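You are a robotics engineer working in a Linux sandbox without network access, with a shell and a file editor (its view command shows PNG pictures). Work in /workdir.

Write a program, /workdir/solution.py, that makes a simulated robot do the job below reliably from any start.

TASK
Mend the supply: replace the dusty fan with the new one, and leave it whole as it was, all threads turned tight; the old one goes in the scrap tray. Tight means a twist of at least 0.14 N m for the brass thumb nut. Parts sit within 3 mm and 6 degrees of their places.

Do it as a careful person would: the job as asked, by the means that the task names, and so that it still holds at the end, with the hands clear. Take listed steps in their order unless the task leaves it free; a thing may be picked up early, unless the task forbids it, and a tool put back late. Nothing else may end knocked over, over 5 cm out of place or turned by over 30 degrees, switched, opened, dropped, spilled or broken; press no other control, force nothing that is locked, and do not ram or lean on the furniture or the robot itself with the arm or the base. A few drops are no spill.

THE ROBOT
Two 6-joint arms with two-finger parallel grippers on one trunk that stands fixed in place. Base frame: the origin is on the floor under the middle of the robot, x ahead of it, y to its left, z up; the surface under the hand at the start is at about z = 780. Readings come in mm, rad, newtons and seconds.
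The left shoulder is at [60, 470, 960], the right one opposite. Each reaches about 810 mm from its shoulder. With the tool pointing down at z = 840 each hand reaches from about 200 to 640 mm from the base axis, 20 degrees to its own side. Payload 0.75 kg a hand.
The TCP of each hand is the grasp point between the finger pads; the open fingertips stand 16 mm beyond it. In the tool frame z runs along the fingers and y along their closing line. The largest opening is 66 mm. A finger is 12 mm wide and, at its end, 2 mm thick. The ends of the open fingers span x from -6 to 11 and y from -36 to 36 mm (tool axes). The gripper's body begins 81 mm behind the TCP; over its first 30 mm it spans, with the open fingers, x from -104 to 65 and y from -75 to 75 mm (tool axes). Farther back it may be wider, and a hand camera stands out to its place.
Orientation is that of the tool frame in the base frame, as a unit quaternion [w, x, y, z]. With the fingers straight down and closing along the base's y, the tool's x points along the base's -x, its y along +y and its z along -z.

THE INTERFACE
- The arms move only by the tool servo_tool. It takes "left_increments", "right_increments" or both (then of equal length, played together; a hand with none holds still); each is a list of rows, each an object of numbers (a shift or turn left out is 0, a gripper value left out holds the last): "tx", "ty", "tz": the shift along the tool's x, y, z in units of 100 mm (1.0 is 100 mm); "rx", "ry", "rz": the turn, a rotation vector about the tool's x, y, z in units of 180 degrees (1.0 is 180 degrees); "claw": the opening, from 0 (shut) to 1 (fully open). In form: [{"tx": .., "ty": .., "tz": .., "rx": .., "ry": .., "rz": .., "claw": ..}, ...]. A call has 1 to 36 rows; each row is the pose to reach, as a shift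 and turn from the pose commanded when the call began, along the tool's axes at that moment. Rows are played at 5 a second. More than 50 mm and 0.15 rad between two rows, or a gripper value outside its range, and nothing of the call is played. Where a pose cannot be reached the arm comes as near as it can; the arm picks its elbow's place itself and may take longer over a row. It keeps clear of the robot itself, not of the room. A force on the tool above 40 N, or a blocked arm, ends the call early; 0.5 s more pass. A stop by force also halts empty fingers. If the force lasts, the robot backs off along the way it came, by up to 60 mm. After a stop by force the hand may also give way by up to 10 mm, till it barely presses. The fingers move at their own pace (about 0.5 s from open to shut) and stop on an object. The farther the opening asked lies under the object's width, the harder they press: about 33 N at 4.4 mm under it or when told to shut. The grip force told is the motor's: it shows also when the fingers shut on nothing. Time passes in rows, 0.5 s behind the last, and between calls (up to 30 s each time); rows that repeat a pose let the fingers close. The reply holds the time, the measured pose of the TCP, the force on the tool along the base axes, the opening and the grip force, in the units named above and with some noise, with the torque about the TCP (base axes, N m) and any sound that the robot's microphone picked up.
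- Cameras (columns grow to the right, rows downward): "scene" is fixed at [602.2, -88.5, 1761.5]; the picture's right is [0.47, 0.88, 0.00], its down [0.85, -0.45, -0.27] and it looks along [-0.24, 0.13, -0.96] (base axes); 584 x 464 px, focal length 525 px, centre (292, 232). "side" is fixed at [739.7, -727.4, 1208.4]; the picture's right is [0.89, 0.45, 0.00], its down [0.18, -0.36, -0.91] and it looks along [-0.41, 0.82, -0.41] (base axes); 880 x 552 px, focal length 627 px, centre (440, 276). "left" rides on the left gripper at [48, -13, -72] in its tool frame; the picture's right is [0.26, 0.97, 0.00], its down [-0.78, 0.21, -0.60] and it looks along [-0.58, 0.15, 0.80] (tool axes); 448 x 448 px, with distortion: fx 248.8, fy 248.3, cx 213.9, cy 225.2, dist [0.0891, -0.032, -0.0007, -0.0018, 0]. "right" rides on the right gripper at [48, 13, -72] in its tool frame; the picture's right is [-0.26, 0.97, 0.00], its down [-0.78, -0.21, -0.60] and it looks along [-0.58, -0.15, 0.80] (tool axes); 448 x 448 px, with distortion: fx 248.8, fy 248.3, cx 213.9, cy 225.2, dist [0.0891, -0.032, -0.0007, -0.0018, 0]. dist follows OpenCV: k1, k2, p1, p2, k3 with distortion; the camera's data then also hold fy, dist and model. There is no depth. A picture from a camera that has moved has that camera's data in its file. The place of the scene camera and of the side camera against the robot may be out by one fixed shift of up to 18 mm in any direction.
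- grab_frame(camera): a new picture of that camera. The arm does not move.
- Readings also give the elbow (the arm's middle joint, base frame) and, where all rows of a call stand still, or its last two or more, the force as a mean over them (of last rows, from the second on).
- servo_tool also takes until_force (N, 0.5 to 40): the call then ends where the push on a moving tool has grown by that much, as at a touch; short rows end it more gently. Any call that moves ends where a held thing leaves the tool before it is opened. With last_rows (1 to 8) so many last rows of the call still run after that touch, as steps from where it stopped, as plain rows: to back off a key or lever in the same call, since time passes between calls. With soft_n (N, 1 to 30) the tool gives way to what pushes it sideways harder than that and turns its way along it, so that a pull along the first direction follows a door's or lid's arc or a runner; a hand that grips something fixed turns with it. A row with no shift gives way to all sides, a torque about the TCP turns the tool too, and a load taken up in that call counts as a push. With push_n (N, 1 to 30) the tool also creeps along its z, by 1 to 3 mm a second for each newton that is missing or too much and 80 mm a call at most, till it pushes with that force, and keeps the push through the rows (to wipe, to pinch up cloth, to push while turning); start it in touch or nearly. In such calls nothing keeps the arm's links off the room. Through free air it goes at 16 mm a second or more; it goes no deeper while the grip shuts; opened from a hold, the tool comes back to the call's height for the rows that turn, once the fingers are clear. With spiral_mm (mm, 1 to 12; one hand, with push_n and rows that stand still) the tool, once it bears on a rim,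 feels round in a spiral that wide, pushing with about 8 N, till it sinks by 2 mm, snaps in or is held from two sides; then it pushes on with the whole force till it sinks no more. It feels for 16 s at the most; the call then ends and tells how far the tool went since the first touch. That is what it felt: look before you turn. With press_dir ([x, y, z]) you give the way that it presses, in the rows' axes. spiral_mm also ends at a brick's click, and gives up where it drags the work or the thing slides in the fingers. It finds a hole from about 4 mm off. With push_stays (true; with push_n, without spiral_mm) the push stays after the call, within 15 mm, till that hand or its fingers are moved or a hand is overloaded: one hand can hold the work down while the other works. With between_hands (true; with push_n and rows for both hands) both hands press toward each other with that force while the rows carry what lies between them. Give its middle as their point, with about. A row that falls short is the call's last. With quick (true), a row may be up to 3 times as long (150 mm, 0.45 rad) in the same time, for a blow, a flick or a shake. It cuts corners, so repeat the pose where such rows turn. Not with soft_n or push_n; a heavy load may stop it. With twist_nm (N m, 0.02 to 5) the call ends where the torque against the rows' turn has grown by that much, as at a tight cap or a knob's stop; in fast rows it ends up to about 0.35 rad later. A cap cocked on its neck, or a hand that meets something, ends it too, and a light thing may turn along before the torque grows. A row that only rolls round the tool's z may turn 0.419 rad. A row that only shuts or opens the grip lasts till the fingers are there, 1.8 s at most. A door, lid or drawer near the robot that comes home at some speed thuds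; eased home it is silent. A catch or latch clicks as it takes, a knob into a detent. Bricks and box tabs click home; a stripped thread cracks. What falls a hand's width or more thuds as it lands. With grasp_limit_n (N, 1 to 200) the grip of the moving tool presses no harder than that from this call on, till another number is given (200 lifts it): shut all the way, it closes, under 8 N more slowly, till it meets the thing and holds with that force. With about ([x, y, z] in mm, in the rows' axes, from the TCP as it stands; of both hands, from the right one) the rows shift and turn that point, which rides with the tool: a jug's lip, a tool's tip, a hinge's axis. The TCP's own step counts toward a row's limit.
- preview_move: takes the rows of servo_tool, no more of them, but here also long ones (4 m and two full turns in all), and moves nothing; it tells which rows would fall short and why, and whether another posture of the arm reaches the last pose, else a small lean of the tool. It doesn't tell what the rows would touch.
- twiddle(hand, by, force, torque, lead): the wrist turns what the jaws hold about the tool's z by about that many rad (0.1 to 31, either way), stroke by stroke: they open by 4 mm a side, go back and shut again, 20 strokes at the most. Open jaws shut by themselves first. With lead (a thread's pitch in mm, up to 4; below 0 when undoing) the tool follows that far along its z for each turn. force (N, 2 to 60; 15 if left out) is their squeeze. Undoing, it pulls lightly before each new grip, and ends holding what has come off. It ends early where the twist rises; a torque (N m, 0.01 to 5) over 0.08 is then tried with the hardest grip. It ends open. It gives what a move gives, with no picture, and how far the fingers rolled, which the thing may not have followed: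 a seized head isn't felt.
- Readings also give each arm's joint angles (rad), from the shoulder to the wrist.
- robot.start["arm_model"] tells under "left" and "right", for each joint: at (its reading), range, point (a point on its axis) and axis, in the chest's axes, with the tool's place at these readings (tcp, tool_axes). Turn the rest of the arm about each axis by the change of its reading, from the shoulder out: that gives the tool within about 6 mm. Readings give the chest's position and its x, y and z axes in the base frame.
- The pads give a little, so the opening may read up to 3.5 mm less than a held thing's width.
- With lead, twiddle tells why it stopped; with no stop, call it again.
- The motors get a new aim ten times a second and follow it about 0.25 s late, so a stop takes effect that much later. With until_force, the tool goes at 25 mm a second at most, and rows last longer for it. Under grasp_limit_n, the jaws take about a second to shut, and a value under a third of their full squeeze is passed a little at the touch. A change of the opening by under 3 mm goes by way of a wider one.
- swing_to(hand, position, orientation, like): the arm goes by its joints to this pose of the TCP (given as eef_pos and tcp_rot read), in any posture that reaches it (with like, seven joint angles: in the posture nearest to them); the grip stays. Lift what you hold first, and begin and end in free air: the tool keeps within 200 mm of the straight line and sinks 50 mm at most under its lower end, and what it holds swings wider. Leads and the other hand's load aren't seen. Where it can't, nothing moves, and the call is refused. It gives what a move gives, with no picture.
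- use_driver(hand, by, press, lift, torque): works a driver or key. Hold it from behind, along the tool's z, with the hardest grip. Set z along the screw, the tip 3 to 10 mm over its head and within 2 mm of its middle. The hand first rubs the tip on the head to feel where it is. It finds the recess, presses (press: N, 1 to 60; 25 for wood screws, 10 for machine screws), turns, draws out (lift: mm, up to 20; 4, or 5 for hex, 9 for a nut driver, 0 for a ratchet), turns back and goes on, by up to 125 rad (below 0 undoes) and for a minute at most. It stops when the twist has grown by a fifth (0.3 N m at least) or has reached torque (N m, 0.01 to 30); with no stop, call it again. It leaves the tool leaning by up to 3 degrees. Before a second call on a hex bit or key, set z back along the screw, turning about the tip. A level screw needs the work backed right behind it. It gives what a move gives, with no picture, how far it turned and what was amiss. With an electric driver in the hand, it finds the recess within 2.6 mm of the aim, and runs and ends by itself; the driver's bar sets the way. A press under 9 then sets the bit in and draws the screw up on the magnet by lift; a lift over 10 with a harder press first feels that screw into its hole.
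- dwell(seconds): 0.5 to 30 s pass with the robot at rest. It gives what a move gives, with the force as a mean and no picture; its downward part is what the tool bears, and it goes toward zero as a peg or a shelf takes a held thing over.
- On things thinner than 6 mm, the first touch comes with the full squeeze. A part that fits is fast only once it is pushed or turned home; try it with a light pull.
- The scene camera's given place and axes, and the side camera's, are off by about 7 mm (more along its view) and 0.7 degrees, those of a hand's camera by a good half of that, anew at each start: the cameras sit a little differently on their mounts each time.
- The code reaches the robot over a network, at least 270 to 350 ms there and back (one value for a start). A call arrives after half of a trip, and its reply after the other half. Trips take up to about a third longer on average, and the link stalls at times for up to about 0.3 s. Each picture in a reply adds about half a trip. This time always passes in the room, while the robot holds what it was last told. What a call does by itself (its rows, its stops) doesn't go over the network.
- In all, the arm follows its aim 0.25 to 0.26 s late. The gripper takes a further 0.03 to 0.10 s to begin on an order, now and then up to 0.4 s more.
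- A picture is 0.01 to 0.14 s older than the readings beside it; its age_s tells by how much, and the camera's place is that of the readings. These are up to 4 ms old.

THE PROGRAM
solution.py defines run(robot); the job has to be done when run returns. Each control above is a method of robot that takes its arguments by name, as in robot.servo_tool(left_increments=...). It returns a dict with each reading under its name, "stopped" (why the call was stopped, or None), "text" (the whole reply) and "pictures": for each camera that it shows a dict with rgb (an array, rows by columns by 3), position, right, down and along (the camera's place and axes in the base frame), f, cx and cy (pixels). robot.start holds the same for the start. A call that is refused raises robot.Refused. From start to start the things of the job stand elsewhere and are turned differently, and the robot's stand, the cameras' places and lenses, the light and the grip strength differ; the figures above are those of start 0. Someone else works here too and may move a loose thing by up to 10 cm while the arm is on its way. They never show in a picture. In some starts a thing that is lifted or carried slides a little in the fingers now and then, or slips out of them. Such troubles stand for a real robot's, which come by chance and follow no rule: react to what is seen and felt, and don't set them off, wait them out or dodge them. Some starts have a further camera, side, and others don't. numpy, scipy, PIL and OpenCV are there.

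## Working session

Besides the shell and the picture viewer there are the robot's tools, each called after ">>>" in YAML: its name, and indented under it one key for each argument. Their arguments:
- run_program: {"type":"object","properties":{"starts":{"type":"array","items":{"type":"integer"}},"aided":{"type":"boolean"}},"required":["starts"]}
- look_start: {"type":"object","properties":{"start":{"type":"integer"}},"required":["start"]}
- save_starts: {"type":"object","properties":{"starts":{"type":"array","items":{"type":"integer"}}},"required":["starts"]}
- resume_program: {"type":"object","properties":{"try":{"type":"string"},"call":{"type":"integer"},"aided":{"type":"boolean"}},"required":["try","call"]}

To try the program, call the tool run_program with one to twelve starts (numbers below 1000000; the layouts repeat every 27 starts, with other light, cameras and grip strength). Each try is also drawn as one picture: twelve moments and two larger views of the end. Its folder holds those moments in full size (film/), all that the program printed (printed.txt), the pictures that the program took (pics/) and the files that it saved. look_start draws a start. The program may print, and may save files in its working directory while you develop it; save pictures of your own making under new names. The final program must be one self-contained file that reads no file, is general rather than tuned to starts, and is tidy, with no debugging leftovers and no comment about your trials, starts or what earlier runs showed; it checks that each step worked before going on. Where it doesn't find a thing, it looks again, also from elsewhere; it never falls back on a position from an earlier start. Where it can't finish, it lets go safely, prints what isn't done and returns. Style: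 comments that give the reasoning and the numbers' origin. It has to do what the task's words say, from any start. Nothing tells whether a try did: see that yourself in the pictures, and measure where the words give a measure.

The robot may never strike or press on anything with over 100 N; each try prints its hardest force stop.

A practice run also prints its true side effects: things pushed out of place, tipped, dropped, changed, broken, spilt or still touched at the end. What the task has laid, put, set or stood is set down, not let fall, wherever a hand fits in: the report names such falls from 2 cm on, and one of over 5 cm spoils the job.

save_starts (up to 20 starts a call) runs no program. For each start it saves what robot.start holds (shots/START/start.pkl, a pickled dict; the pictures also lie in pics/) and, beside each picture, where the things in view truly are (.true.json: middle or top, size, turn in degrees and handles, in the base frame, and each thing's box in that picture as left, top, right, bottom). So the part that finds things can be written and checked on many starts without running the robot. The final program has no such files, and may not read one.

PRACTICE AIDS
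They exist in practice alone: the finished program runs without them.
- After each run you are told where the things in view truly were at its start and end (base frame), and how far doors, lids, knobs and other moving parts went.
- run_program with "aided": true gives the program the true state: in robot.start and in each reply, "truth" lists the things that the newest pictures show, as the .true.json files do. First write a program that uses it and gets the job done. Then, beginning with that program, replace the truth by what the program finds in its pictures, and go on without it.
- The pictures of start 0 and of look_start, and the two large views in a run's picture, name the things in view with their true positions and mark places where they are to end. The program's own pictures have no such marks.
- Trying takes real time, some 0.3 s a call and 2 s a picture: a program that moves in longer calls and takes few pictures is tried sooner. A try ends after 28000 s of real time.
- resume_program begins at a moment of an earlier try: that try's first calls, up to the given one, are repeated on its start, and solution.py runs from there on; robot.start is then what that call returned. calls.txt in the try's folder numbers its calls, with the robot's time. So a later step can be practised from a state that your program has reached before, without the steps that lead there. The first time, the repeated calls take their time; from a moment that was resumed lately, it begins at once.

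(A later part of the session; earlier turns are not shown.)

```bash
cd /workdir && cat src/a_head.py src/b_edges.py
```

```text
import collections
import itertools

import cv2
import numpy as np
from scipy.spatial.transform import Rotation


# ---------------------------------------------------------------------------------------------
# Rigid motions.  Poses are 4 x 4 matrices, lengths are in mm.
# ---------------------------------------------------------------------------------------------

def pose(R=None, p=(0, 0, 0)):
    T = np.eye(4)
    if R is not None:
        T[:3, :3] = R
    T[:3, 3] = p
    return T


def shift(x, y, z):
    return pose(None, (x, y, z))


def rot(vector):
    return cv2.Rodrigues(np.asarray(vector, float))[0]


def rotvec(R):
    return Rotation.from_matrix(R[:3, :3]).as_rotvec()


def flat(x, y, z, yaw):
    """Pose of a thing that lies level, turned by yaw (rad) about the vertical."""
    return pose(rot((0, 0, yaw)), (x, y, z))


def inv(T):
    return pose(T[:3, :3].T, -T[:3, :3].T @ T[:3, 3])


def apply(T, points):
    return np.asarray(points, float) @ T[:3, :3].T + T[:3, 3]


def small(T):
    """The six numbers (shift, rotation vector) of a pose."""
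    return np.concatenate([T[:3, 3], rotvec(T)])


def from_small(v):
    return pose(rot(v[3:]), v[:3])


def yaw_of(T):
    return np.arctan2(T[1, 0], T[0, 0])


def tilt_of(T):
    """Angle (degrees) between a pose's z and the z of the frame that it is given in."""
    return np.degrees(np.arccos(np.clip(T[2, 2], -1, 1)))


def wrap(angle, period=2 * np.pi):
    return (angle + period / 2) % period - period / 2


def norm(v):
    return float(np.linalg.norm(v))


def unit(v):
    v = np.asarray(v, float)
    return v / np.maximum(np.linalg.norm(v, axis=-1, keepdims=True), 1e-9)


# ---------------------------------------------------------------------------------------------
# Pictures, and fitting the known edges of a thing to them
# ---------------------------------------------------------------------------------------------

class View:
    """One picture with its lens, and the camera's pose as the robot gives it."""

    def __init__(self, picture):
        self.rgb = np.asarray(picture["rgb"], np.float32) / 255
        self.height, self.width = self.rgb.shape[:2]
        self.f = np.array([picture["f"], picture.get("fy") or picture["f"]], float)
        self.centre = np.array([picture["cx"], picture["cy"]], float) - 0.5
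        dist = picture.get("dist")
        self.dist = np.zeros(5) if dist is None else np.asarray(dist, float)
        u, _, vt = np.linalg.svd(np.stack([picture[k] for k in ("right", "down", "along")], 1))
        self.given = pose(u @ vt, picture["position"])

    def project(self, points):
        """Pixels of points given in the camera's frame; far outside for what cannot be seen."""
        z = points[..., 2]
        x, y = points[..., 0] / np.maximum(z, 1), points[..., 1] / np.maximum(z, 1)
        k1, k2, p1, p2, k3 = self.dist
        r2 = np.minimum(x * x + y * y, 2.2)     # the lens formula folds back beyond the picture
        gain = 1 + r2 * (k1 + r2 * (k2 + r2 * k3))
        return self.centre + self.f * np.stack([x * gain + 2 * p1 * x * y + p2 * (r2 + 2 * x * x),
                                                y * gain + 2 * p2 * x * y + p1 * (r2 + 2 * y * y)], -1)

    def inside(self, pixels, margin=1.0):
        return np.all((pixels >= margin) & (pixels <= [self.width - 1 - margin, self.height - 1 - margin]), -1)

    def sample(self, pixels, image=None):
        """Colours at an array of pixels whose last axis is (column, row)."""
        image = self.rgb if image is None else image
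        grid = np.clip(pixels, -1e4, 1e4).astype(np.float32).reshape(pixels.shape[0], -1, 2)
        values = cv2.remap(image, grid, None, cv2.INTER_LINEAR, borderMode=cv2.BORDER_REPLICATE)
        return values.reshape(pixels.shape[:-1] + image.shape[2:])

    def mask(self, solids):
        """The pixels covered by convex solids, each given by points in the camera's frame."""
        covered = np.zeros((self.height, self.width), np.uint8)
        for points in solids:
            hull = cv2.convexHull(np.clip(self.project(points), -3000, 3000).round().astype(np.int32))
            cv2.fillConvexPoly(covered, hull, 1)
        return covered


# How the colour changes across an edge, towards its normal, as weights of red, green and blue.
ANY = np.zeros(3)
LIGHTER = np.ones(3) / np.sqrt(3)
BLUER = unit([-1, 0, 1])
REDDER = unit([0.5, -1, 0])


class Edges:
    """Points on a thing's edges.  Each has the edge's direction, its normal, its contrast, and the
    mm by which the picture's edge may differ from it (rough)."""

    def __init__(self):
        self.points, self.along, self.across, self.contrast = (np.zeros((0, 3)) for _ in range(4))
        self.group, self.rough = np.zeros(0, "U8"), np.zeros(0)

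    def add(self, group, points, along, across, contrast, rough=0.0):
        for name, new in (("points", points), ("along", along), ("across", across), ("contrast", contrast)):
            setattr(self, name, np.vstack([getattr(self, name), np.broadcast_to(new, points.shape)]))
        self.group = np.append(self.group, [group] * len(points))
        self.rough = np.append(self.rough, np.broadcast_to(rough, len(points)))
        return self

    def line(self, group, a, b, across, contrast, step, rough=0.0):
        a, b = np.asarray(a, float), np.asarray(b, float)
        count = max(1, round(norm(b - a) / step))
        part = (np.arange(count)[:, None] + 0.5) / count
        return self.add(group, a + part * (b - a), unit(b - a), across, contrast, rough)

    def circle(self, group, centre, radius, contrast, count, rough=0.3):
        angle = (np.arange(count) + 0.5) * 2 * np.pi / count
        out = np.stack([np.cos(angle), np.sin(angle), 0 * angle], 1)
        return self.add(group, centre + radius * out, np.cross([0, 0, 1], out), out, contrast, rough)

    def rectangle(self, group, centre, half_x, half_y, contrast, step, corner):
        x, y = np.eye(3)[:2]
        for out, along, far, half in ((x, y, half_x, half_y), (y, x, half_y, half_x)):
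            for side in (-1, 1):
                middle = centre + side * far * out
                self.line(group, middle - (half - corner) * along, middle + (half - corner) * along,
                          side * out, contrast, step, 0.3)
        return self

    def where(self, keep):
        part = Edges()
        for name in vars(part):
            setattr(part, name, getattr(self, name)[keep])
        return part

    def joined(self, other, T, group):
        """These edges with those of another thing that lies at T."""
        R = T[:3, :3].T
        return self.where(slice(None)).add(group, apply(T, other.points), other.along @ R, other.across @ R,
                                           other.contrast, other.rough)

    def in_picture(self, view, T):
        """Pixels and unit normals in the picture, for the thing at T in the camera's frame."""
        points = apply(T, self.points)
        pixels = view.project(points)
        along = unit(view.project(points + 0.1 * self.along @ T[:3, :3].T) - pixels)
        across = view.project(points + 0.1 * self.across @ T[:3, :3].T) - pixels
        normals = along[:, ::-1] * [1, -1]
        return pixels, normals * np.where(np.sum(normals * across, 1) < 0, -1, 1)[:, None]

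    def visible(self, view, T, hidden=None):
        pixels = view.project(apply(T, self.points))
        keep = view.inside(pixels, 3)
        if hidden is not None:
            keep &= view.sample(pixels, hidden.astype(np.float32)) < 0.01
        return self.where(keep)


def edge_strength(view, edges, pixels, normals, offsets):
    """How well the picture shows each edge, at some offsets (px) along the edge's normal."""
    along = normals[:, ::-1] * [1, -1]
    grid = (pixels[:, None, None, None] + offsets[:, None, None, None] * normals[:, None, None, None]
            + np.array([-0.75, 0.75])[:, None, None] * normals[:, None, None, None]
            + np.array([-1.0, 0, 1])[:, None] * along[:, None, None, None])
    colours = view.sample(grid)
    step = colours[:, :, 1].mean(2) - colours[:, :, 0].mean(2)
    drift = colours[:, :, :, 2].mean(2) - colours[:, :, :, 0].mean(2)
    signed = np.einsum("nsc,nc->ns", step, edges.contrast)
    strength = np.where(edges.contrast.any(1)[:, None], signed, np.linalg.norm(step, axis=2))
    # An edge that runs across the expected one, such as the wood's grain, counts for less.
    return strength - 0.5 * np.linalg.norm(drift, axis=2), strength


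def match_edges(view, edges, T, reach, least=0.02):
    """For each point the best edge within reach (px): its pixel, the normal, and if there is one."""
    pixels, normals = edges.in_picture(view, T)
    reach = np.broadcast_to(reach, len(pixels))[:, None]
    most = int(2 * reach.max()) + 1
    offsets = np.arange(-most, most + 1) / 2
    quality, strength = edge_strength(view, edges, pixels, normals, offsets)
    before, middle, after = strength[:, :-2], strength[:, 1:-1], strength[:, 2:]
    peaks = (middle >= before) & (middle > after) & (quality[:, 1:-1] > least) & (np.abs(offsets[1:-1]) <= reach)
    score = np.where(peaks, quality[:, 1:-1] / (1 + (offsets[1:-1] / reach) ** 2), 0)
    best = score.argmax(1)
    a, b, c = (v[np.arange(len(best)), best] for v in (before, middle, after))
    offset = offsets[1:-1][best] + 0.25 * (a - c) / np.minimum(a - 2 * b + c, -1e-6)
    return pixels + offset[:, None] * normals, normals, score.max(1) > 0


class Fit:
    """A fitted pose in the camera's frame, with what speaks for it."""

    def __init__(self, T, edges, agrees, spread):
        self.T, self.edges, self.agrees, self.spread = T, edges, agrees, spread
        self.count = int(agrees.sum())

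    def marks(self):
        """For each group of edges that shows, the part of its points that lie on an edge in the picture."""
        groups = [self.agrees[self.edges.group == group] for group in np.unique(self.edges.group)]
        return [float(agrees.mean()) for agrees in groups if len(agrees) >= 5]


def fit_edges(view, edges, T, sigma, hidden=None, reaches=(4, 3, 2, 1.5), prior=None):
    """Moves the pose T till the edges lie on those in the picture.

    sigma (six numbers, mm and degrees, in the thing's own axes) is how far the pose may be from
    the prior; it holds the directions that the visible edges leave open."""
    prior = T if prior is None else prior
    weight = 1 / (np.asarray(sigma, float) * [1, 1, 1, np.pi / 180, np.pi / 180, np.pi / 180]) ** 2
    nudges = [from_small(v) for v in np.eye(6) * 1e-4]
    information = np.diag(weight)
    for reach in reaches:
        seen = edges.visible(view, T, hidden)
        if len(seen.points) < 8:
            return Fit(T, seen, np.zeros(len(seen.points), bool), np.linalg.inv(information))
        rough = seen.rough * view.f[0] / np.maximum(apply(T, seen.points)[:, 2], 50)
        targets, normals, found = match_edges(view, seen, T, reach + rough)

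        def misses(candidate):
            return np.sum((view.project(apply(candidate, seen.points)) - targets) * normals, 1)

        for _ in range(4):
            miss = misses(T)
            slopes = np.stack([misses(T @ nudge) - miss for nudge in nudges], 1) / 1e-4
            # Neighbouring points share their errors, so each counts as good to 1 px at best.
            trust = found / (1 + (miss / (0.3 * reach + rough / 2)) ** 2) / (1 + 3 * rough ** 2)
            information = slopes.T @ (trust[:, None] * slopes) + np.diag(weight)
            T = T @ from_small(-np.linalg.solve(information,
                                                slopes.T @ (trust * miss) + weight * small(inv(prior) @ T)))
    return Fit(T, seen, found & (np.abs(misses(T)) < np.hypot(0.7, 1.4 * rough)), np.linalg.inv(information))


class Chart:
    """A picture redrawn on a plane, for a coarse search: there a thing keeps its shape as it moves."""

    def __init__(self, view, plane, half, hidden=None):
        self.plane, self.eye = plane, inv(plane)[:3, 3]
        self.step = 1.4 * norm(self.eye) / view.f[0]        # mm for a cell, a little over a pixel
        self.middle = int(half / self.step)
        x, y = np.meshgrid(*[np.arange(-self.middle, self.middle + 1) * self.step] * 2)
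        pixels = view.project(apply(plane, np.stack([x, y, 0 * x], -1)))
        self.rgb = view.sample(pixels, cv2.GaussianBlur(view.rgb, (0, 0), 0.7))
        self.seen = view.inside(pixels)
        if hidden is not None:
            self.seen &= view.sample(pixels, hidden.astype(np.float32)) < 0.01
        self.slopes = [cv2.Sobel(self.rgb, cv2.CV_32F, *d, scale=1 / 8) for d in ((1, 0), (0, 1))]
        self.votes = {}

    def cells(self, points):
        """Where points in the plane's frame appear in the chart (column, row)."""
        seen_at = self.eye + (points - self.eye) * (self.eye[2] / (self.eye[2] - points[..., 2:]))
        return seen_at[..., :2] / self.step + self.middle

    def votes_for(self, direction, contrast):
        """From 0 to 1 for each cell: is there an edge with this normal (in 16ths of a turn) near by?"""
        key = (direction, *contrast)
        if key not in self.votes:
            c, s = np.float32([np.cos(direction * np.pi / 8), np.sin(direction * np.pi / 8)])
            across = c * self.slopes[0] + s * self.slopes[1]
            along = np.linalg.norm(s * self.slopes[0] - c * self.slopes[1], axis=2)
            strength = across @ contrast.astype(np.float32) if contrast.any() else np.linalg.norm(across, axis=2)
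            votes = np.clip((strength - along) / (np.abs(strength) + 0.025), 0, 1) * self.seen
            self.votes[key] = (votes + cv2.dilate(votes, np.ones((3, 3)))) / 2
        return self.votes[key]

    def search(self, edges, poses, reach, count=1):
        """Slides the thing from each pose by up to reach (mm) in the plane; the best places first."""
        reach, found = int(reach / self.step), []
        for T in poses:
            local = inv(self.plane) @ T
            points = apply(local, edges.points)
            cells = self.cells(points)
            along, across = (self.cells(points + 0.1 * d @ local[:3, :3].T) - cells
                             for d in (edges.along, edges.across))
            normals = along[:, ::-1] * [1, -1]
            normals *= np.sign(np.sum(normals * across, 1))[:, None]
            directions = np.round(np.arctan2(normals[:, 1], normals[:, 0]) * 8 / np.pi).astype(int) % 16
            total = np.zeros((2 * reach + 1,) * 2, np.float32)
            for (u, v), direction, contrast in zip(cells.round().astype(int), directions, edges.contrast):
                if reach <= min(u, v) and max(u, v) <= 2 * self.middle - reach:
                    total += self.votes_for(direction, contrast)[v - reach:v + reach + 1, u - reach:u + reach + 1]
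            scale = self.step * (1 - points[:, 2].mean() / self.eye[2])
            for _ in range(count):
                v, u = np.unravel_index(total.argmax(), total.shape)
                found.append((total[v, u], self.plane @ shift((u - reach) * scale, (v - reach) * scale, 0) @ local))
                cv2.circle(total, (int(u), int(v)), 4, 0, -1)
        found.sort(key=lambda pair: -pair[0])
        distinct = []
        for _, T in found:
            if all(norm(T[:3, 3] - other[:3, 3]) > 4 * self.step for other in distinct):
                distinct.append(T)
        return distinct[:count]
```

```bash
cd /workdir && cat src/c_models.py src/d_kin.py src/d_parts.py src/f_lid.py
```

```text
# ---------------------------------------------------------------------------------------------
# The things' shapes
# ---------------------------------------------------------------------------------------------

FULL_GAP = 66.0
TABLE_Z = 780.0
LID_HEIGHT = 50.0
LID_HALF = (75.0, 43.0)
SEAT = np.array([25.0, 0.0, 0.0])
STUDS = np.array([[5.0, -20.0, 0.0], [45.0, 20.0, 0.0]])
STUD_HEIGHT = 35.0
HALF = 25.0
FAN_HEIGHT, GUARD_HEIGHT, NUT_HEIGHT = 20.0, 7.0, 14.0
NUT_RADIUS = 10.0
NUT_SEATED, NUT_FREE = 27.0, 31.0
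TRAY_HALF, TRAY_HEIGHT, TRAY_FLOOR = (65.0, 55.0), 28.0, 4.0


def box(x0, x1, y0, y1, z0, z1):
    return np.array([(x, y, z) for x in (x0, x1) for y in (y0, y1) for z in (z0, z1)], float)


def drum(centre, radius, z0, z1):
    angle = np.arange(12) * np.pi / 6
    return np.array([(radius * np.cos(a), radius * np.sin(a), z) for a in angle for z in (z0, z1)]) + centre


LID_TINT = unit([-0.2, 0.1, 1])


def lid_edges():
    """The lid's rim is rounded, and the light decides where its edge appears, to about 0.5 mm."""
    edges = Edges()
    for side, end in ((-1, "slot end"), (1, "fan end")):
        for x in np.arange(-66, -23, 6):
            edges.line("slot", (x + side * 1.2, -26, 0), (x + side * 1.2, 26, 0), (side, 0, 0), LIGHTER, 6.5)
            edges.line("marks", (x - 0.6, side * 28, 0), (x + 0.6, side * 28, 0), (0, side, 0), LIGHTER, 0.6, 0.1)
        for y in (-37, 37):
            edges.circle("marks", (side * 69, y, 0), 2.05, LIGHTER, 8, 0.5)
        edges.line("side", (-72, side * 42.15, -1.1), (72, side * 42.15, -1.1), (0, side, 0), -LID_TINT, 2.5, 0.6)
        edges.line(end, (side * 74.15, -40, -1.1), (side * 74.15, 40, -1.1), (side, 0, 0), -LID_TINT, 2.5, 0.45)
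    return edges


LID = lid_edges()


def outline(eye, half, height, contrast, step, corner):
    """A box's outline against what lies behind it: its foot where a wall faces the eye, else its rim."""
    rim, foot = (Edges().rectangle("outline", np.array([0, 0, z]), *half, contrast, step, corner) for z in (height, 0))
    facing = np.sum((eye - rim.points) * rim.across, 1) > 0
    return rim.where(~facing).joined(foot.where(facing), np.eye(4), "outline")


def frame_edges(edges, z, bore):
    """Adds what fans and guard share: a round opening and four corner holes in a top at this height."""
    for x in (-20, 20):
        for y in (-20, 20):
            edges.circle("holes", (x, y, z), 2.5, LIGHTER, 10)
    return edges.circle("holes", (0, 0, z), bore, LIGHTER, 56)


def fan_edges(eye, tint):
    edges = outline(eye, (24.85, 24.85), FAN_HEIGHT, -tint, 2.5, 1.5)
    edges.contrast[edges.points[:, 2] == 0] = ANY       # the walls fade to grey at their foot
    return frame_edges(edges, FAN_HEIGHT, 22.95).circle("label", (0, 0, FAN_HEIGHT - 0.5), 10.5, -LIGHTER, 28)


def guard_edges(eye):
    """Beyond an edge of the grille the eye sees either its wall, which is darker, or whatever lies
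    under the guard.  Where it sees only a sliver of wall, the two edges run into each other."""
    edges = frame_edges(Edges(), GUARD_HEIGHT, 22.3)
    for radius in (11.5, 17.5):
        for side in (-1, 1):
            edges.circle("grille", (0, 0, GUARD_HEIGHT - 0.3), radius + 0.7 * side, -side * LIGHTER, 32)
    edges = edges.where(np.abs(edges.points[:, :2]).min(1) > 2.0)
    for along, across in (np.eye(3)[[0, 1]], np.eye(3)[[1, 0]]):
        for far in (-20.3, -14.5, -8.5, 8.5, 14.5, 20.3):
            for side in (-1, 1):
                middle = far * along + 0.85 * side * across + (0, 0, GUARD_HEIGHT - 0.3)
                edges.add("grille", middle[None], along, side * across, -LIGHTER, 0.3)
    wall = -np.sum(unit(eye - edges.points) * edges.across, 1) * np.sign(edges.contrast[:, 0])
    edges.contrast[wall < 0.03] = ANY
    edges = edges.where((wall < 0.03) | (wall > 0.15))
    return edges.joined(outline(eye, (24.85, 24.85), GUARD_HEIGHT, ANY, 2.5, 1.5), np.eye(4), "outline")


def nut_edges(eye):
    """The outline of a thumb nut's head, and its hole, as seen from the point eye."""
    near = unit([eye[0], eye[1], 0])
    top = Edges().circle("outline", (0, 0, NUT_HEIGHT - 0.4), 9.7, ANY, 64, 0.45)
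    low = Edges().circle("outline", (0, 0, 4.0), 9.7, ANY, 64, 0.45)
    edges = top.where(top.across @ near < 0.2).joined(low.where(low.across @ near > 0.3), np.eye(4), "outline")
    return edges.circle("holes", (0, 0, NUT_HEIGHT), 2.1, LIGHTER, 24, 0.4)


def tray_edges(eye):
    return outline(eye, TRAY_HALF, TRAY_HEIGHT, -REDDER, 5, 10)


OPENING = Edges().circle("top", (0, 0, 0), 22.35, LIGHTER, 56)


def finger_edges(gap):
    """The three edges that outline each fingertip, in the tool's frame."""
    edges = Edges()
    for side in (-1, 1):
        def point(x, y, z):
            return np.array([x, side * (gap / 2 + y), z])
        edges.line("tip", point(7.3, 0.0, 15.4), point(-0.5, -0.15, 15.0), (0, 0, 1), LIGHTER, 0.8)
        edges.line("back", point(-2.17, 0.0, 12.95), point(-13.87, 3.2, -21.05), (-1, 0, 0), LIGHTER, 1.8)
        edges.line("front", point(8.74, 2.33, 13.2), point(14.79, 13.78, -14.8), (1, 0, 0), LIGHTER, 1.5)
    return edges


def finger_solids(gap):
    """Each finger as a convex solid, 1 mm too large, up to where it leaves the picture."""
    solids = []
    for side in (-1, 1):
        tip = box(-2.5, 9.3, -1, 2.6, 16, 16)
        root = box(-23, 22.5, 4.5, 28, -45, -45)
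        solids.append((np.vstack([tip, root]) + [0, gap / 2, 0]) * [1, side, 1])
    return solids


def nominal_mount(side):
    """The hand camera in the tool's frame: 50 mm off the axis, 15 degrees round it, 72 mm back."""
    turn = rot((0, 0, np.radians(15 if side == "right" else -15)))
    return pose(turn @ [[0, -0.8, -0.6], [1, 0, 0], [0, -0.6, 0.8]], turn @ [50, 0, -72])


# ---------------------------------------------------------------------------------------------
# The arm's kinematics
# ---------------------------------------------------------------------------------------------

class Chain:
    """Forward and inverse kinematics of one arm, from the model that the robot gives."""

    def __init__(self, model, chest):
        self.used = [i for i, axis in enumerate(model["axis"]) if norm(axis) > 0.5]
        self.at = np.array(model["at"])[self.used]
        self.range = np.array(model["range"])[self.used]
        self.points = apply(chest, np.array(model["point"])[self.used])
        self.axes = unit(np.array(model["axis"])[self.used] @ chest[:3, :3].T)
        u, _, vt = np.linalg.svd(np.array(model["tool_axes"]).T)
        self.tool = chest @ pose(u @ vt, model["tcp"])
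        self.shoulder = self.points[1]
        self.span = norm(self.points[2] - self.points[1]) + norm(self.points[4] - self.points[2])
        upper, fore = self.points[2] - self.points[1], self.points[4] - self.points[2]
        self.straight = self.at[2] - np.arccos(unit(upper) @ unit(fore))    # the elbow's reading then
        self.hand_length = norm(self.tool[:3, 3] - self.points[4])

    def forward(self, q):
        """The tool's pose and the Jacobian (shift and turn in base axes for each joint)."""
        T, points, axes = np.eye(4), [], []
        for angle, point, axis in zip(q - self.at, self.points, self.axes):
            points.append(apply(T, point))
            axes.append(T[:3, :3] @ axis)
            R = rot(axis * angle)
            T = T @ pose(R, point - R @ point)
        T = T @ self.tool
        return T, np.hstack([np.cross(axes, T[:3, 3] - points), axes]).T

    def inverse(self, T, q):
        """The joint angles next to q that give the pose T (whatever their ranges), or None."""
        q = np.array(q, float)
        for _ in range(40):
            now, jacobian = self.forward(q)
            error = difference(T, now)
            if norm(error[:3]) < 0.005 and norm(error[3:]) < 2e-5:
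                return q
            step = np.linalg.lstsq(jacobian, error, rcond=None)[0]
            q += step * min(1, 0.3 / np.abs(step).max())
        return None

    def facing(self, T):
        """Joint angles to start from for the pose T: the waist and the hand are turned towards it."""
        def bearing(v):
            return np.arctan2(v[1], v[0])
        q = self.at.copy()
        turn = wrap(bearing(self.wrist(T) - self.shoulder) - bearing(self.wrist(self.tool) - self.shoulder))
        q[0] += turn * self.axes[0, 2]
        q[5] += wrap(yaw_of(T) - yaw_of(self.tool) - turn) * self.axes[5, 2]
        return q

    def wrist(self, T):
        return T[:3, 3] - self.hand_length * T[:3, 2]

    def slack(self, T):
        """By how many mm the arm could still stretch with the tool at T."""
        return self.span - norm(self.wrist(T) - self.shoulder)


def difference(A, B):
    """From pose B to pose A: the shift and the rotation vector, in the axes that they are given in."""
    return np.concatenate([A[:3, 3] - B[:3, 3], rotvec(A[:3, :3] @ B[:3, :3].T)])


def moved(T, d):
    """The pose that lies by the difference d from T."""
    return pose(rot(d[3:]) @ T[:3, :3], T[:3, 3] + d[:3])


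class Kind:
    """A kind of loose thing.  Its origin is the middle of its underside."""

    def __init__(self, name, half, height, edges, symmetry, pads=None):
        self.name, self.half, self.height, self.symmetry = name, np.broadcast_to(half, 2), height, symmetry
        self.edges_from = edges
        self.pads = pads        # how far over its underside the middle of the finger pads goes
        self.round = symmetry == 0
        self.opening = 32.0 if self.round else FULL_GAP

    def solid(self, margin):
        if self.round:
            return drum((0, 0, 0), self.half[0] + margin, -margin, self.height + margin)
        x, y = self.half + margin
        return box(-x, x, -y, y, -margin, self.height + margin)

    def refined(self, view, T, hidden, sigma, prior):
        fit = fit_edges(view, self.edges_from(inv(T)[:3, 3]), T, sigma, hidden, (6, 4, 3, 2, 1.5), prior)
        marks = fit.marks()
        fit.score = (np.mean(marks) + min(marks)) / 2 if marks and fit.count >= 20 else 0.0
        return fit

    def fits(self, view, guess, hidden, doubt, sigma, turn):
        """Fits near the guess: first from the guess itself, then from a search within doubt (mm)
        and turn (degrees) of it.  sigma is as for fit_edges."""
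        yield self.refined(view, guess, hidden, sigma, guess)
        edges = self.edges_from(inv(guess)[:3, 3])
        turns = [0] if self.round else np.radians(np.linspace(-turn, turn, 1 + 2 * int(np.ceil(turn / 5))))
        poses = [guess @ flat(0, 0, rise * sigma[2], angle) for angle in turns for rise in (-1, 0, 1)]
        chart = Chart(view, guess @ shift(0, 0, self.height), doubt + 1.8 * self.half[0] + 10, hidden)
        found = [self.refined(view, T, hidden, sigma, T) for T in chart.search(edges, poses, doubt, 5)]
        yield from sorted(found, key=lambda fit: -fit.score)


def label_print(view, T):
    """The print on the hub of a fan at T in the camera's frame, ready to be correlated."""
    x, y = np.meshgrid(*[np.linspace(-9, 9, 37)] * 2)
    grey = view.sample(view.project(apply(T, np.stack([x, y, 0 * x + FAN_HEIGHT - 0.5], -1)))).mean(2)
    inside = np.hypot(x, y) < 8.6
    ink = cv2.GaussianBlur(np.where(inside, np.median(grey[inside]) - grey, 0), (0, 0), 1.2)
    return inside * (ink - ink[inside].mean()) / (ink[inside].std() * np.sqrt(inside.sum()) + 1e-9)


NUT = Kind("thumb nut", NUT_RADIUS, NUT_HEIGHT, nut_edges, 0, pads=8.5)
GUARD = Kind("guard", HALF, GUARD_HEIGHT, guard_edges, 4, pads=7.0)
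OLD_FAN = Kind("dusty fan", HALF, FAN_HEIGHT, lambda eye: fan_edges(eye, ANY), 4, pads=10.0)
NEW_FAN = Kind("new fan", HALF, FAN_HEIGHT, lambda eye: fan_edges(eye, BLUER), 4, pads=10.0)
TRAY = Kind("scrap tray", TRAY_HALF, TRAY_HEIGHT, tray_edges, 2)

# ---------------------------------------------------------------------------------------------
# The supply in a hand camera's picture
# ---------------------------------------------------------------------------------------------

SURE = 0.9


def slot_pattern(view, T, hidden):
    """How well the picture's light and dark match the eight slots (a correlation), if they show.

    The edges alone fit nearly as well one slot further on; the plain lid at both ends tells."""
    x, y = np.meshgrid(np.arange(-72, -8, 3), np.arange(-24, 25, 8))
    pixels = view.project(apply(T, np.stack([x, y, 0 * x], -1))).reshape(-1, 2)
    light = ((x % 6 != 0) | (x < -66) | (x > -24)).ravel()
    seen = view.inside(pixels) & (view.sample(pixels, hidden.astype(np.float32)) < 0.01)
    if min(np.sum(seen & light), np.sum(seen & ~light)) < 4:
        return None
    return float(np.corrcoef(view.sample(pixels)[seen].sum(1) + 1e-6 * light[seen], light[seen])[0, 1])


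class Supply:
    """The supply's lid and what is mounted on it at present."""

    def __init__(self, place):
        self.place = place          # the lid's middle in the base frame
        self.parts = [OLD_FAN, GUARD]
        self.nuts = {0: NUT_SEATED, 1: NUT_SEATED}      # for each stud that has one, its height over the lid

    @property
    def height(self):
        return sum(part.height for part in self.parts)

    def at(self, point, z, yaw=0.0):
        """The tool's pose, fingers down, over a point of the lid."""
        return self.place @ flat(point[0], point[1], z, yaw) @ DOWN

    def edges_in(self, view, T, in_front):
        """The edges that can be seen with the lid at T, and the mask of what hides the lid."""
        upright = [drum(stud, NUT_RADIUS + 1, 26, 46) if i in self.nuts else drum(stud, 3, self.height, STUD_HEIGHT)
                   for i, stud in enumerate(STUDS)]
        above = in_front + [apply(T, solid) for solid in upright]
        seat, top, stack = shift(*SEAT), OPENING, []
        if self.parts:
            seat = shift(SEAT[0], 0, self.height - self.parts[-1].height)
            top = self.parts[-1].edges_from(inv(T @ seat)[:3, 3])
            top, stack = top.where(top.points[:, 2] > 0), [apply(T, box(-1, 51, -26, 26, 0, self.height + 1))]
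        hidden, top = view.mask(above + stack), top.visible(view, T @ seat, view.mask(above))
        lid = LID.visible(view, T, hidden)
        return lid.joined(top, seat, "top") if len(top.points) >= 20 else lid, hidden

    def refined(self, view, T, in_front):
        """The fit next to T.  The slots alone leave the tilt open, so it is held till the ends are found."""
        for tilt, reaches in ((0.3, (6, 4, 3)), (2, (3, 2, 1.5))):
            edges, hidden = self.edges_in(view, T, in_front)
            fit = fit_edges(view, edges, T, (20, 20, 20, tilt, tilt, 5), reaches=reaches)
            T = fit.T
        pattern = slot_pattern(view, T, hidden)
        marks = fit.marks() + ([] if pattern is None else [pattern])
        fit.score = float(np.mean(marks)) if len(marks) >= 3 and fit.count >= 60 else 0.0
        return fit

    def fit(self, view, guess, in_front, doubt):
        """The lid in the camera's frame; doubt (mm) is how far it is likely to lie from the guess."""
        best = None
        for reach in (0, doubt, 2 * doubt + 20):
            for T in self.searched(view, guess, in_front, reach) if reach else [guess]:
                fit = self.refined(view, T, in_front)
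                best = fit if best is None or fit.score > best.score else best
                if best.score >= SURE:
                    return best
            neighbours = [self.refined(view, best.T @ shift(x, 0, 0), in_front) for x in (-6, 6)]
            best = max([best] + neighbours, key=lambda fit: fit.score)
            if best.score >= SURE:
                break
        return best

    def searched(self, view, guess, in_front, reach):
        """The best places within reach (mm) of the guess, in turn by the lid and by its top part."""
        edges = self.edges_in(view, guess, in_front)[0]
        turns = np.radians(np.arange(-1, 1.1, 0.25 if reach > 15 else 0.5) * (12 if reach > 15 else 5))
        rises = np.arange(-1, 1.1, 0.25) * min(reach, 20)
        poses = [guess @ shift(*SEAT) @ flat(0, 0, rise, turn) @ shift(*-SEAT) for turn in turns for rise in rises]
        lists = []
        for part, height in ((edges.group != "top", 0), (edges.group == "top", self.height)):
            if part.sum() > 30:
                chart = Chart(view, guess @ shift(0, 0, height), 100 + reach, view.mask(in_front))
                lists.append(chart.search(edges.where(part), poses, reach, 4))
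        return [T for rank in zip(*lists) for T in rank]
```

```bash
cd /workdir && cat src/e_arm.py src/g_scene.py
```

```text
# ---------------------------------------------------------------------------------------------
# One arm: moving it, and knowing where its tool truly is
# ---------------------------------------------------------------------------------------------

class Trouble(Exception):
    """A step did not work, and the job cannot go on as planned."""


class Slipped(Trouble):
    """What a hand held has left its jaws."""

    def __init__(self, arm):
        super().__init__(f"the {arm.held.kind.name} slipped out of the {arm.side} hand")
        self.arm = arm


DOWN = pose(np.diag([-1.0, 1.0, -1.0]))     # the tool over a level frame, fingers down
TIP = 15.2
TICK = 2 * np.pi / 4096
MOST_ROLL = 3.03
# How far the aim must lead each joint (rad) before it turns, downwards and upwards in its angle.
LEAD = np.array([[-2.5, -37, -8, -3, -5, -3], [2.5, -7, 1, 3, 2, 3]]) / 1000
LEAD_ROOM = np.array([6, 28, 0, 16, 12, 10]) / 1000
LEAST_SLACK = 12.0


class Arm:
    def __init__(self, robot, side, latest):
        self.robot, self.side, self.latest = robot, side, latest
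        chest = pose(np.array(latest["chest axes"]).T, latest["chest position"])
        self.chain = Chain(latest["arm_model"][side], chest)
        self.aim = self.read
        self.lead = LEAD.copy()
        self.error = np.zeros(6)                # from the read pose to the true one
        self.mount = inv(nominal_mount(side))   # the tool in the camera's frame
        self.mount_share = 0.0                  # how much of the fingers' outline speaks for that
        self.held, self.hold = None, None       # the part in the jaws, and its pose in the tool's frame

    def reading(self, name):
        return np.array(self.latest[f"{self.side}_{name}"], float)

    @property
    def read(self):
        w, x, y, z = self.reading("tcp_rot")
        return pose(Rotation.from_quat([x, y, z, w]).as_matrix(), self.reading("eef_pos"))

    @property
    def joints(self):
        return self.reading("joint angles")[self.chain.used]

    @property
    def gap(self):
        return float(self.reading("finger_gap"))

    @property
    def tool(self):
        return moved(self.read, self.error)

    @property
    def camera(self):
        return self.tool @ inv(self.mount)

    def as_read(self, T):
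        return moved(T, -self.error)

    def call(self, control, **arguments):
        try:
            reply = getattr(self.robot, control)(**arguments)
        except self.robot.Refused as refusal:
            raise Trouble(f"{control} was refused: {refusal}") from None
        self.latest.update(reply)
        return reply

    def play(self, aims, gap=None, **options):
        """Plays the poses as rows.  Gives why they did not all run, or None."""
        poses = []
        for aim in aims:
            before = poses[-1] if poses else self.aim
            step = small(inv(before) @ aim)
            rolls = norm(step[:5]) < 1e-3
            count = int(max(norm(step[:3]) / 49, norm(step[3:]) / (0.415 if rolls else 0.148))) + 1
            poses += [before @ from_small(step * k / count) for k in range(1, count + 1)]
        for first in range(0, len(poses), 36):
            batch = poses[first:first + 36]
            claw = {} if gap is None else {"claw": gap / FULL_GAP}
            steps = [small(inv(self.aim) @ aim) / np.repeat([100, np.pi], 3) for aim in batch]
            rows = [dict(zip(("tx", "ty", "tz", "rx", "ry", "rz"), step.tolist()), **claw) for step in steps]
            reply = self.call("servo_tool", **{f"{self.side}_increments": rows}, **options)
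            stop = reply["stopped"] or ("out of reach" if "out of reach" in reply["text"] else None)
            self.aim = self.read if stop else batch[-1]
            if self.held and self.gap < 2 * self.held.kind.half[0] - 6:
                raise Slipped(self)
            if stop:
                return stop
        return None

    @property
    def roll_sign(self):
        return float(np.sign(self.chain.axes[5] @ self.chain.tool[:3, 2]))

    @property
    def aims(self):
        """The angles that the joints are told to take."""
        aims = self.chain.inverse(self.aim, self.joints)
        return self.joints if aims is None else aims

    def pose_for(self, aims):
        aims = np.clip(aims, self.chain.range[:, 0] + 0.004, self.chain.range[:, 1] - 0.004)
        aims[2] = max(aims[2], self.chain.straight + 0.05)
        return self.chain.forward(aims)[0]

    def with_shoulder(self, lead):
        """The present aim, but with the shoulder's leading its angle by so much (rad)."""
        aims = self.aims
        aims[1] = self.joints[1] + lead
        return self.pose_for(aims)

    @property
    def resting(self):
        """An aim under which the arm stays where it is."""
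        return self.with_shoulder(self.lead[:, 1].mean())

    def bearing(self, extra=0.0):
        """An aim under which the tool just begins to sink; each extra mrad presses with some 1.5 N."""
        return self.with_shoulder(self.lead[1, 1] + extra)

    def follow(self, path, gap=None, free=True):
        """Runs through joint angles, each aim leading its joint in the way that it has to turn.

        The shoulder goes on creeping while its aim leads, so its lead is taken back at the end.
        A move through free air shows how good the leads were."""
        start = q = self.joints
        leads, ways, rows = self.aims - q, np.zeros(6), []
        moving = np.ptp([q] + path, axis=0) > TICK / 2
        for angles in path:
            ways = np.where(moving & (np.abs(angles - q) > 1e-5), np.sign(angles - q), ways)
            leads = np.select([ways < 0, ways > 0], self.lead, leads)
            q = angles
            rows.append(self.pose_for(q + leads))
        leads[1] = self.lead[:, 1].mean()
        stop = self.play(rows + rows[-1:] * 2 + [self.pose_for(q + leads)], gap)
        if free and not stop:
            self.learn(ways, q - self.joints, stuck=np.abs(self.joints - start) < TICK / 2)
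        return stop

    def learn(self, ways, short, stuck):
        """Changes the leads of the joints that turned these ways and ended short by so much."""
        # The elbow's miss moves the tool as half of it at the shoulder and half at the wrist would.
        short[[1, 4]] += short[2] / 2
        short = np.where(stuck, ways * np.maximum(1.5 * np.abs(short), 3 * TICK), short)
        short = np.clip(short, -0.02, 0.02) * np.abs(ways)
        self.lead += short * np.where([ways < 0, ways > 0], 0.55, [0.2, 0.45, 0, 0.3, 0.2, 0.2])
        self.lead = np.clip(self.lead, LEAD - LEAD_ROOM, LEAD + LEAD_ROOM)

    def leaned(self, T):
        """The true pose T, leaning about its TCP no more than it takes to bring it within reach."""
        for _ in range(5):
            short = LEAST_SLACK - self.chain.slack(self.as_read(T))
            if short > 0:
                axis = np.cross(T[:3, 2], unit(self.chain.wrist(T) - self.chain.shoulder))
                T = pose(rot(axis / (axis @ axis) * short / self.chain.hand_length) @ T[:3, :3], T[:3, 3])
        return T

    def way(self, goal, step):
        """Joint angles that lead to a pose in steps of at most so many mm, easing in and out.

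        The wrist goes in a straight line, which stays within reach if both ends do, and the hand
        rolls whichever way keeps its last joint within range."""
        q = self.joints
        start, wrist = self.chain.forward(q)[0], self.chain.wrist
        swing = np.cross(start[:3, 2], goal[:3, 2])
        swing = unit(swing) * np.arctan2(norm(swing), start[:3, 2] @ goal[:3, 2])
        travel = max(norm(goal[:3, 3] - start[:3, 3]), norm(wrist(goal) - wrist(start)))
        roll = rotvec((rot(swing) @ start[:3, :3]).T @ goal[:3, :3])[2]
        count = int(np.ceil(1.25 * max(travel / step, norm(swing) / 0.1, min(abs(roll), 0.8) / 0.12, 0.1)))
        parts = np.arange(1, count + 1) / count
        parts -= 0.25 * np.sin(2 * np.pi * parts) / (2 * np.pi)
        path = []
        for t in parts:
            R = rot(swing * t) @ start[:3, :3]
            point = wrist(start) + t * (wrist(goal) - wrist(start)) + self.chain.hand_length * R[:, 2]
            q = self.chain.inverse(pose(R, point), q)
            if q is None:
                raise Trouble(f"the {self.side} hand cannot reach {goal[:3, 3].round()}")
            path.append(q)
        roll = np.clip(wrap(q[5] + self.roll_sign * roll), -MOST_ROLL, MOST_ROLL) - q[5]
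        # Rows that only roll may be three times as fast, so most of a long roll comes first.
        ahead = np.sign(roll) * max(abs(roll) - 0.1 * count, 0)
        ahead = ahead if abs(ahead) > 0.5 else 0.0
        ahead = np.clip(self.joints[5] + ahead, -MOST_ROLL, MOST_ROLL) - self.joints[5] if ahead else 0.0
        return ahead, [q + np.eye(6)[5] * (ahead + t * (roll - ahead)) for q, t in zip(path, parts)]

    def move(self, goal, gap=None, step=35, free=True):
        """To a true pose, as near as the soft joints get at one go (2 to 3 mm)."""
        target = self.as_read(self.leaned(goal))
        ahead, path = self.way(target, step)
        stop = None
        if ahead:
            stop = self.play(self.roll_rows(self.resting, ahead * self.roll_sign), gap)
            path = self.way(target, step)[1]
        stop = stop or self.follow(path, gap, free)
        if stop and free:
            raise Trouble(f"the {self.side} hand was stopped: {stop}")

    def raise_by(self, height, step, free=True):
        self.move(shift(0, 0, height) @ self.tool, step=step, free=free)

    def tap(self, down):
        """Lowers (or lifts) the tool by a few mm with the shoulder alone; gives how far it went."""
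        change, before = np.zeros(6), self.read[2, 3]
        change[1] = -down / self.chain.forward(self.joints)[1][2, 1]
        self.follow([self.joints + change], free=False)
        return before - self.read[2, 3]

    def correct(self, d, height):
        """Moves the tool by a few mm, with as few joints as will do.

        Every joint that turns stops up to 1 mm off at the tool.  The waist and the wrist's pitch
        are the finest, and the shoulder alone moves the tool almost straight up or down; the price
        is a third of a degree of tilt for each mm along the arm."""
        jacobian = self.chain.forward(self.joints)[1]
        joints = [0, 4, 5] + ([1] if abs(d[2]) > height else [])
        rows = [0, 1, 5] + ([2] if abs(d[2]) > height else [])
        change = np.zeros(6)
        change[joints] = np.linalg.solve(jacobian[np.ix_(rows, joints)], d[rows])
        self.follow([self.joints + change])

    def roll_rows(self, start, angle):
        count = int(np.ceil(abs(angle) / 0.41))
        return [start @ flat(0, 0, 0, angle * k / count) for k in range(1, count + 1)]

    @property
    def roll(self):
        """The last joint's angle; it grows as a nut is screwed in."""
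        return self.joints[5] * self.roll_sign

    def roll_to(self, roll, start, gap):
        """Sets the jaws at the aim start, and then turns the last joint alone."""
        rows = self.roll_rows(start, roll - self.roll)
        stop = self.play([start] * 2 + rows + rows[-1:], gap)
        if stop:
            raise Trouble(f"the {self.side} hand was stopped: {stop}")

    def twist(self, angle, step, torque):
        """Rolls by an angle in steps, or till the twist has grown by the torque; gives whether it has."""
        start = self.bearing()
        self.play([start] * 3, 0)
        rows = [start @ flat(0, 0, 0, turn) for turn in np.linspace(0, angle, int(angle / step) + 2)]
        return self.play(rows[1:], twist_nm=torque) is not None

    def touch_down(self, most):
        """Taps downwards till two taps in a row find the way blocked; gives whether they did."""
        lowest = self.read[2, 3] - most
        while self.read[2, 3] > lowest:
            if self.tap(3.5) < 1.2 and self.tap(4.5) < 1.5:
                return True
        return False

    def set_gap(self, gap):
        self.play([self.resting] * 3, gap)

    def grip(self, part, place):
        """Shuts the jaws on a part that lies at this place.  They centre it and square it up."""
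        hold = inv(self.tool) @ (self.in_line(place) if part.kind.round else place)
        self.set_gap(0)
        if abs(self.gap - 2 * part.kind.half[0] + 1) > 4:
            self.set_gap(part.kind.opening)
            raise Trouble(f"the {self.side} hand missed the {part.kind.name}")
        across = hold[:3, np.abs(hold[1, :2]).argmax()]
        middle = apply(hold, (0, 0, part.kind.pads)) * [1, 0, 1]
        R = rot(np.cross(across, [0, np.sign(across[1]), 0])) @ hold[:3, :3]
        self.held, self.hold = part, pose(R, middle) @ shift(0, 0, -part.kind.pads)

    def let_go(self, gap):
        self.held = None
        self.set_gap(gap)

    def in_line(self, T):
        """The level pose at T's position that is turned as the hand is."""
        return flat(*T[:3, 3], np.arctan2(-self.tool[0, 1], self.tool[1, 1]))

    def swing(self, T):
        """To a pose by the robot's own joint move, after which the aim is known exactly."""
        x, y, z, w = Rotation.from_matrix(T[:3, :3]).as_quat()
        like = np.zeros(7)
        like[self.chain.used] = self.chain.inverse(T, self.chain.facing(T))
        self.call("swing_to", hand=self.side, position=T[:3, 3].tolist(), orientation=[w, x, y, z],
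                  like=like.tolist())
        self.aim = T

    def picture(self):
        view = View(self.robot.grab_frame(camera=self.side)["pictures"][self.side])
        if self.mount_share < 0.97 and self.gap > FULL_GAP - 3:
            self.calibrate(view)
        return view

    def calibrate(self, view):
        """Finds the tool in the camera's frame from the outline of the open fingers."""
        edges, nominal = finger_edges(self.gap), inv(nominal_mount(self.side))
        depths = [shift(0, 0, depth) @ nominal for depth in range(-12, 13, 3)]
        found = Chart(view, shift(*nominal[:3, 3]), 100).search(edges, depths, 10, 5)
        for rough in [self.mount] + found:
            fit = fit_edges(view, edges, rough, (5, 5, 5, 0.3, 0.3, 0.3), reaches=(10, 6, 3, 2, 1.5), prior=nominal)
            share = fit.count / len(edges.points)
            if share > max(self.mount_share, 0.8):
                self.mount, self.mount_share = fit.T, share

    def fingers(self):
        return [apply(self.mount, solid) for solid in finger_solids(self.gap)]

    def in_front(self):
        """What hides the things beyond the hand from its camera."""
        held = [apply(self.mount @ self.hold, self.held.kind.solid(1.5))] if self.held else []
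        return self.fingers() + held

    def sees(self, T, height):
        """The place of a level thing at a known height that is seen at T in the camera's frame.

        That it is level and how high it lies tell how far the arm's readings are off."""
        self.error[3:] = rotvec(rot(np.cross((self.camera @ T)[:3, 2], [0, 0, 1])) @ rot(self.error[3:]))
        self.error[2] += height - (self.camera @ T)[2, 3]
        seen = self.camera @ T
        return flat(*seen[:3, 3], yaw_of(seen))

# ---------------------------------------------------------------------------------------------
# The overview from the scene camera: good to about 25 mm, enough to aim a hand camera
# ---------------------------------------------------------------------------------------------

CELL = 2.5
MAP_X, MAP_Y = np.meshgrid(np.arange(150, 850, CELL), np.arange(-600, 600, CELL))


def table_map(view, height):
    """The picture redrawn on the level plane at this height over the table; black where it ends."""
    pixels = view.project(apply(inv(view.given), np.stack([MAP_X, MAP_Y, 0 * MAP_X + TABLE_Z + height], -1)))
    return view.sample(pixels), view.inside(pixels)


def within(x, y, half_x, half_y):
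    return (np.abs(x) < half_x) & (np.abs(y) < half_y)


def supply_pattern(x, y):
    """In blue light the grey lid is bright, its slots less so, the wood dim and the fan dark."""
    return np.select([within(x - SEAT[0], y, 26, 26), within(x + 45, y, 22, 28), within(x, y, *LID_HALF)],
                     [0.25, 0.75, 1.0], 0.45)


def fan_pattern(x, y):
    return within(x, y, HALF, HALF) * np.where(np.hypot(x, y) > 21, 1.0, 0.5)


def tray_pattern(x, y):
    return within(x, y, *TRAY_HALF) * 1.0


def best_match(image, pattern, half, period, least):
    """Where a pattern shows most strongly with a correlation of at least this much, or None."""
    count = int(half / CELL)
    x, y = np.meshgrid(*[np.arange(-count, count + 1) * CELL] * 2)
    best = (0, None)
    for yaw in np.radians(np.arange(0, period, 4)):
        c, s = np.cos(yaw), np.sin(yaw)
        template = cv2.GaussianBlur(pattern(c * x + s * y, c * y - s * x).astype(np.float32), (0, 0), 0.7)
        likeness = cv2.matchTemplate(image, template, cv2.TM_CCOEFF_NORMED)
        strength = cv2.matchTemplate(image, template, cv2.TM_CCOEFF) * (likeness > least) * likeness ** 4
        row, column = np.array(np.unravel_index(strength.argmax(), strength.shape)) + count
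        if strength.max() > best[0]:
            best = (strength.max(), flat(MAP_X[row, column], MAP_Y[row, column], TABLE_Z, yaw))
    return best[1]


def shades(rgb):
    """Colours without their brightness, so that shadows do not count."""
    return rgb / (rgb.sum(-1, keepdims=True) + 0.05)


def supply_in_scene(view):
    place = best_match(table_map(view, LID_HEIGHT)[0][..., 2].copy(), supply_pattern, 90, 360, 0.55)
    return None if place is None else place @ shift(0, 0, LID_HEIGHT)


def new_fan_in_scene(view):
    shade = shades(table_map(view, FAN_HEIGHT)[0])
    return best_match(shade[..., 2] - shade[..., 0], fan_pattern, 40, 90, 0.6)


def tray_in_scene(view):
    shade = shades(table_map(view, 20)[0])
    return best_match(shade[..., 0] - shade[..., 1], tray_pattern, 90, 180, 0.6)


def bare_table(view):
    """For each cell of the map, the distance (mm) to anything that is not bare table.

    The floor has nearly the wood's colour, but not its grain."""
    rgb, seen = table_map(view, 0)
    light = np.log(rgb.sum(2) + 0.05)
    grain = np.abs(cv2.GaussianBlur(light, (0, 0), 0.7) - cv2.GaussianBlur(light, (0, 0), 2))
    grain = cv2.medianBlur(np.clip(grain * 2000, 0, 255).astype(np.uint8), 11)
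    shade = cv2.GaussianBlur(shades(rgb), (0, 0), 1.5)
    middle = seen & within(MAP_X - 500, MAP_Y, 130, 280)
    brown = seen & (np.linalg.norm(shade - np.median(shade[middle], 0), axis=2) < 0.06)
    wood = (brown & (grain > 0.4 * np.median(grain[middle & brown]))).astype(np.uint8)
    wood = cv2.morphologyEx(cv2.medianBlur(wood, 7), cv2.MORPH_OPEN, np.ones((19, 19)))
    top = cv2.fillConvexPoly(np.zeros_like(wood), cv2.convexHull(cv2.findNonZero(wood)), 1)
    bare = cv2.medianBlur(top * brown, 5)
    return cv2.distanceTransform(np.pad(bare, 1), cv2.DIST_L2, 5)[1:-1, 1:-1] * CELL
```

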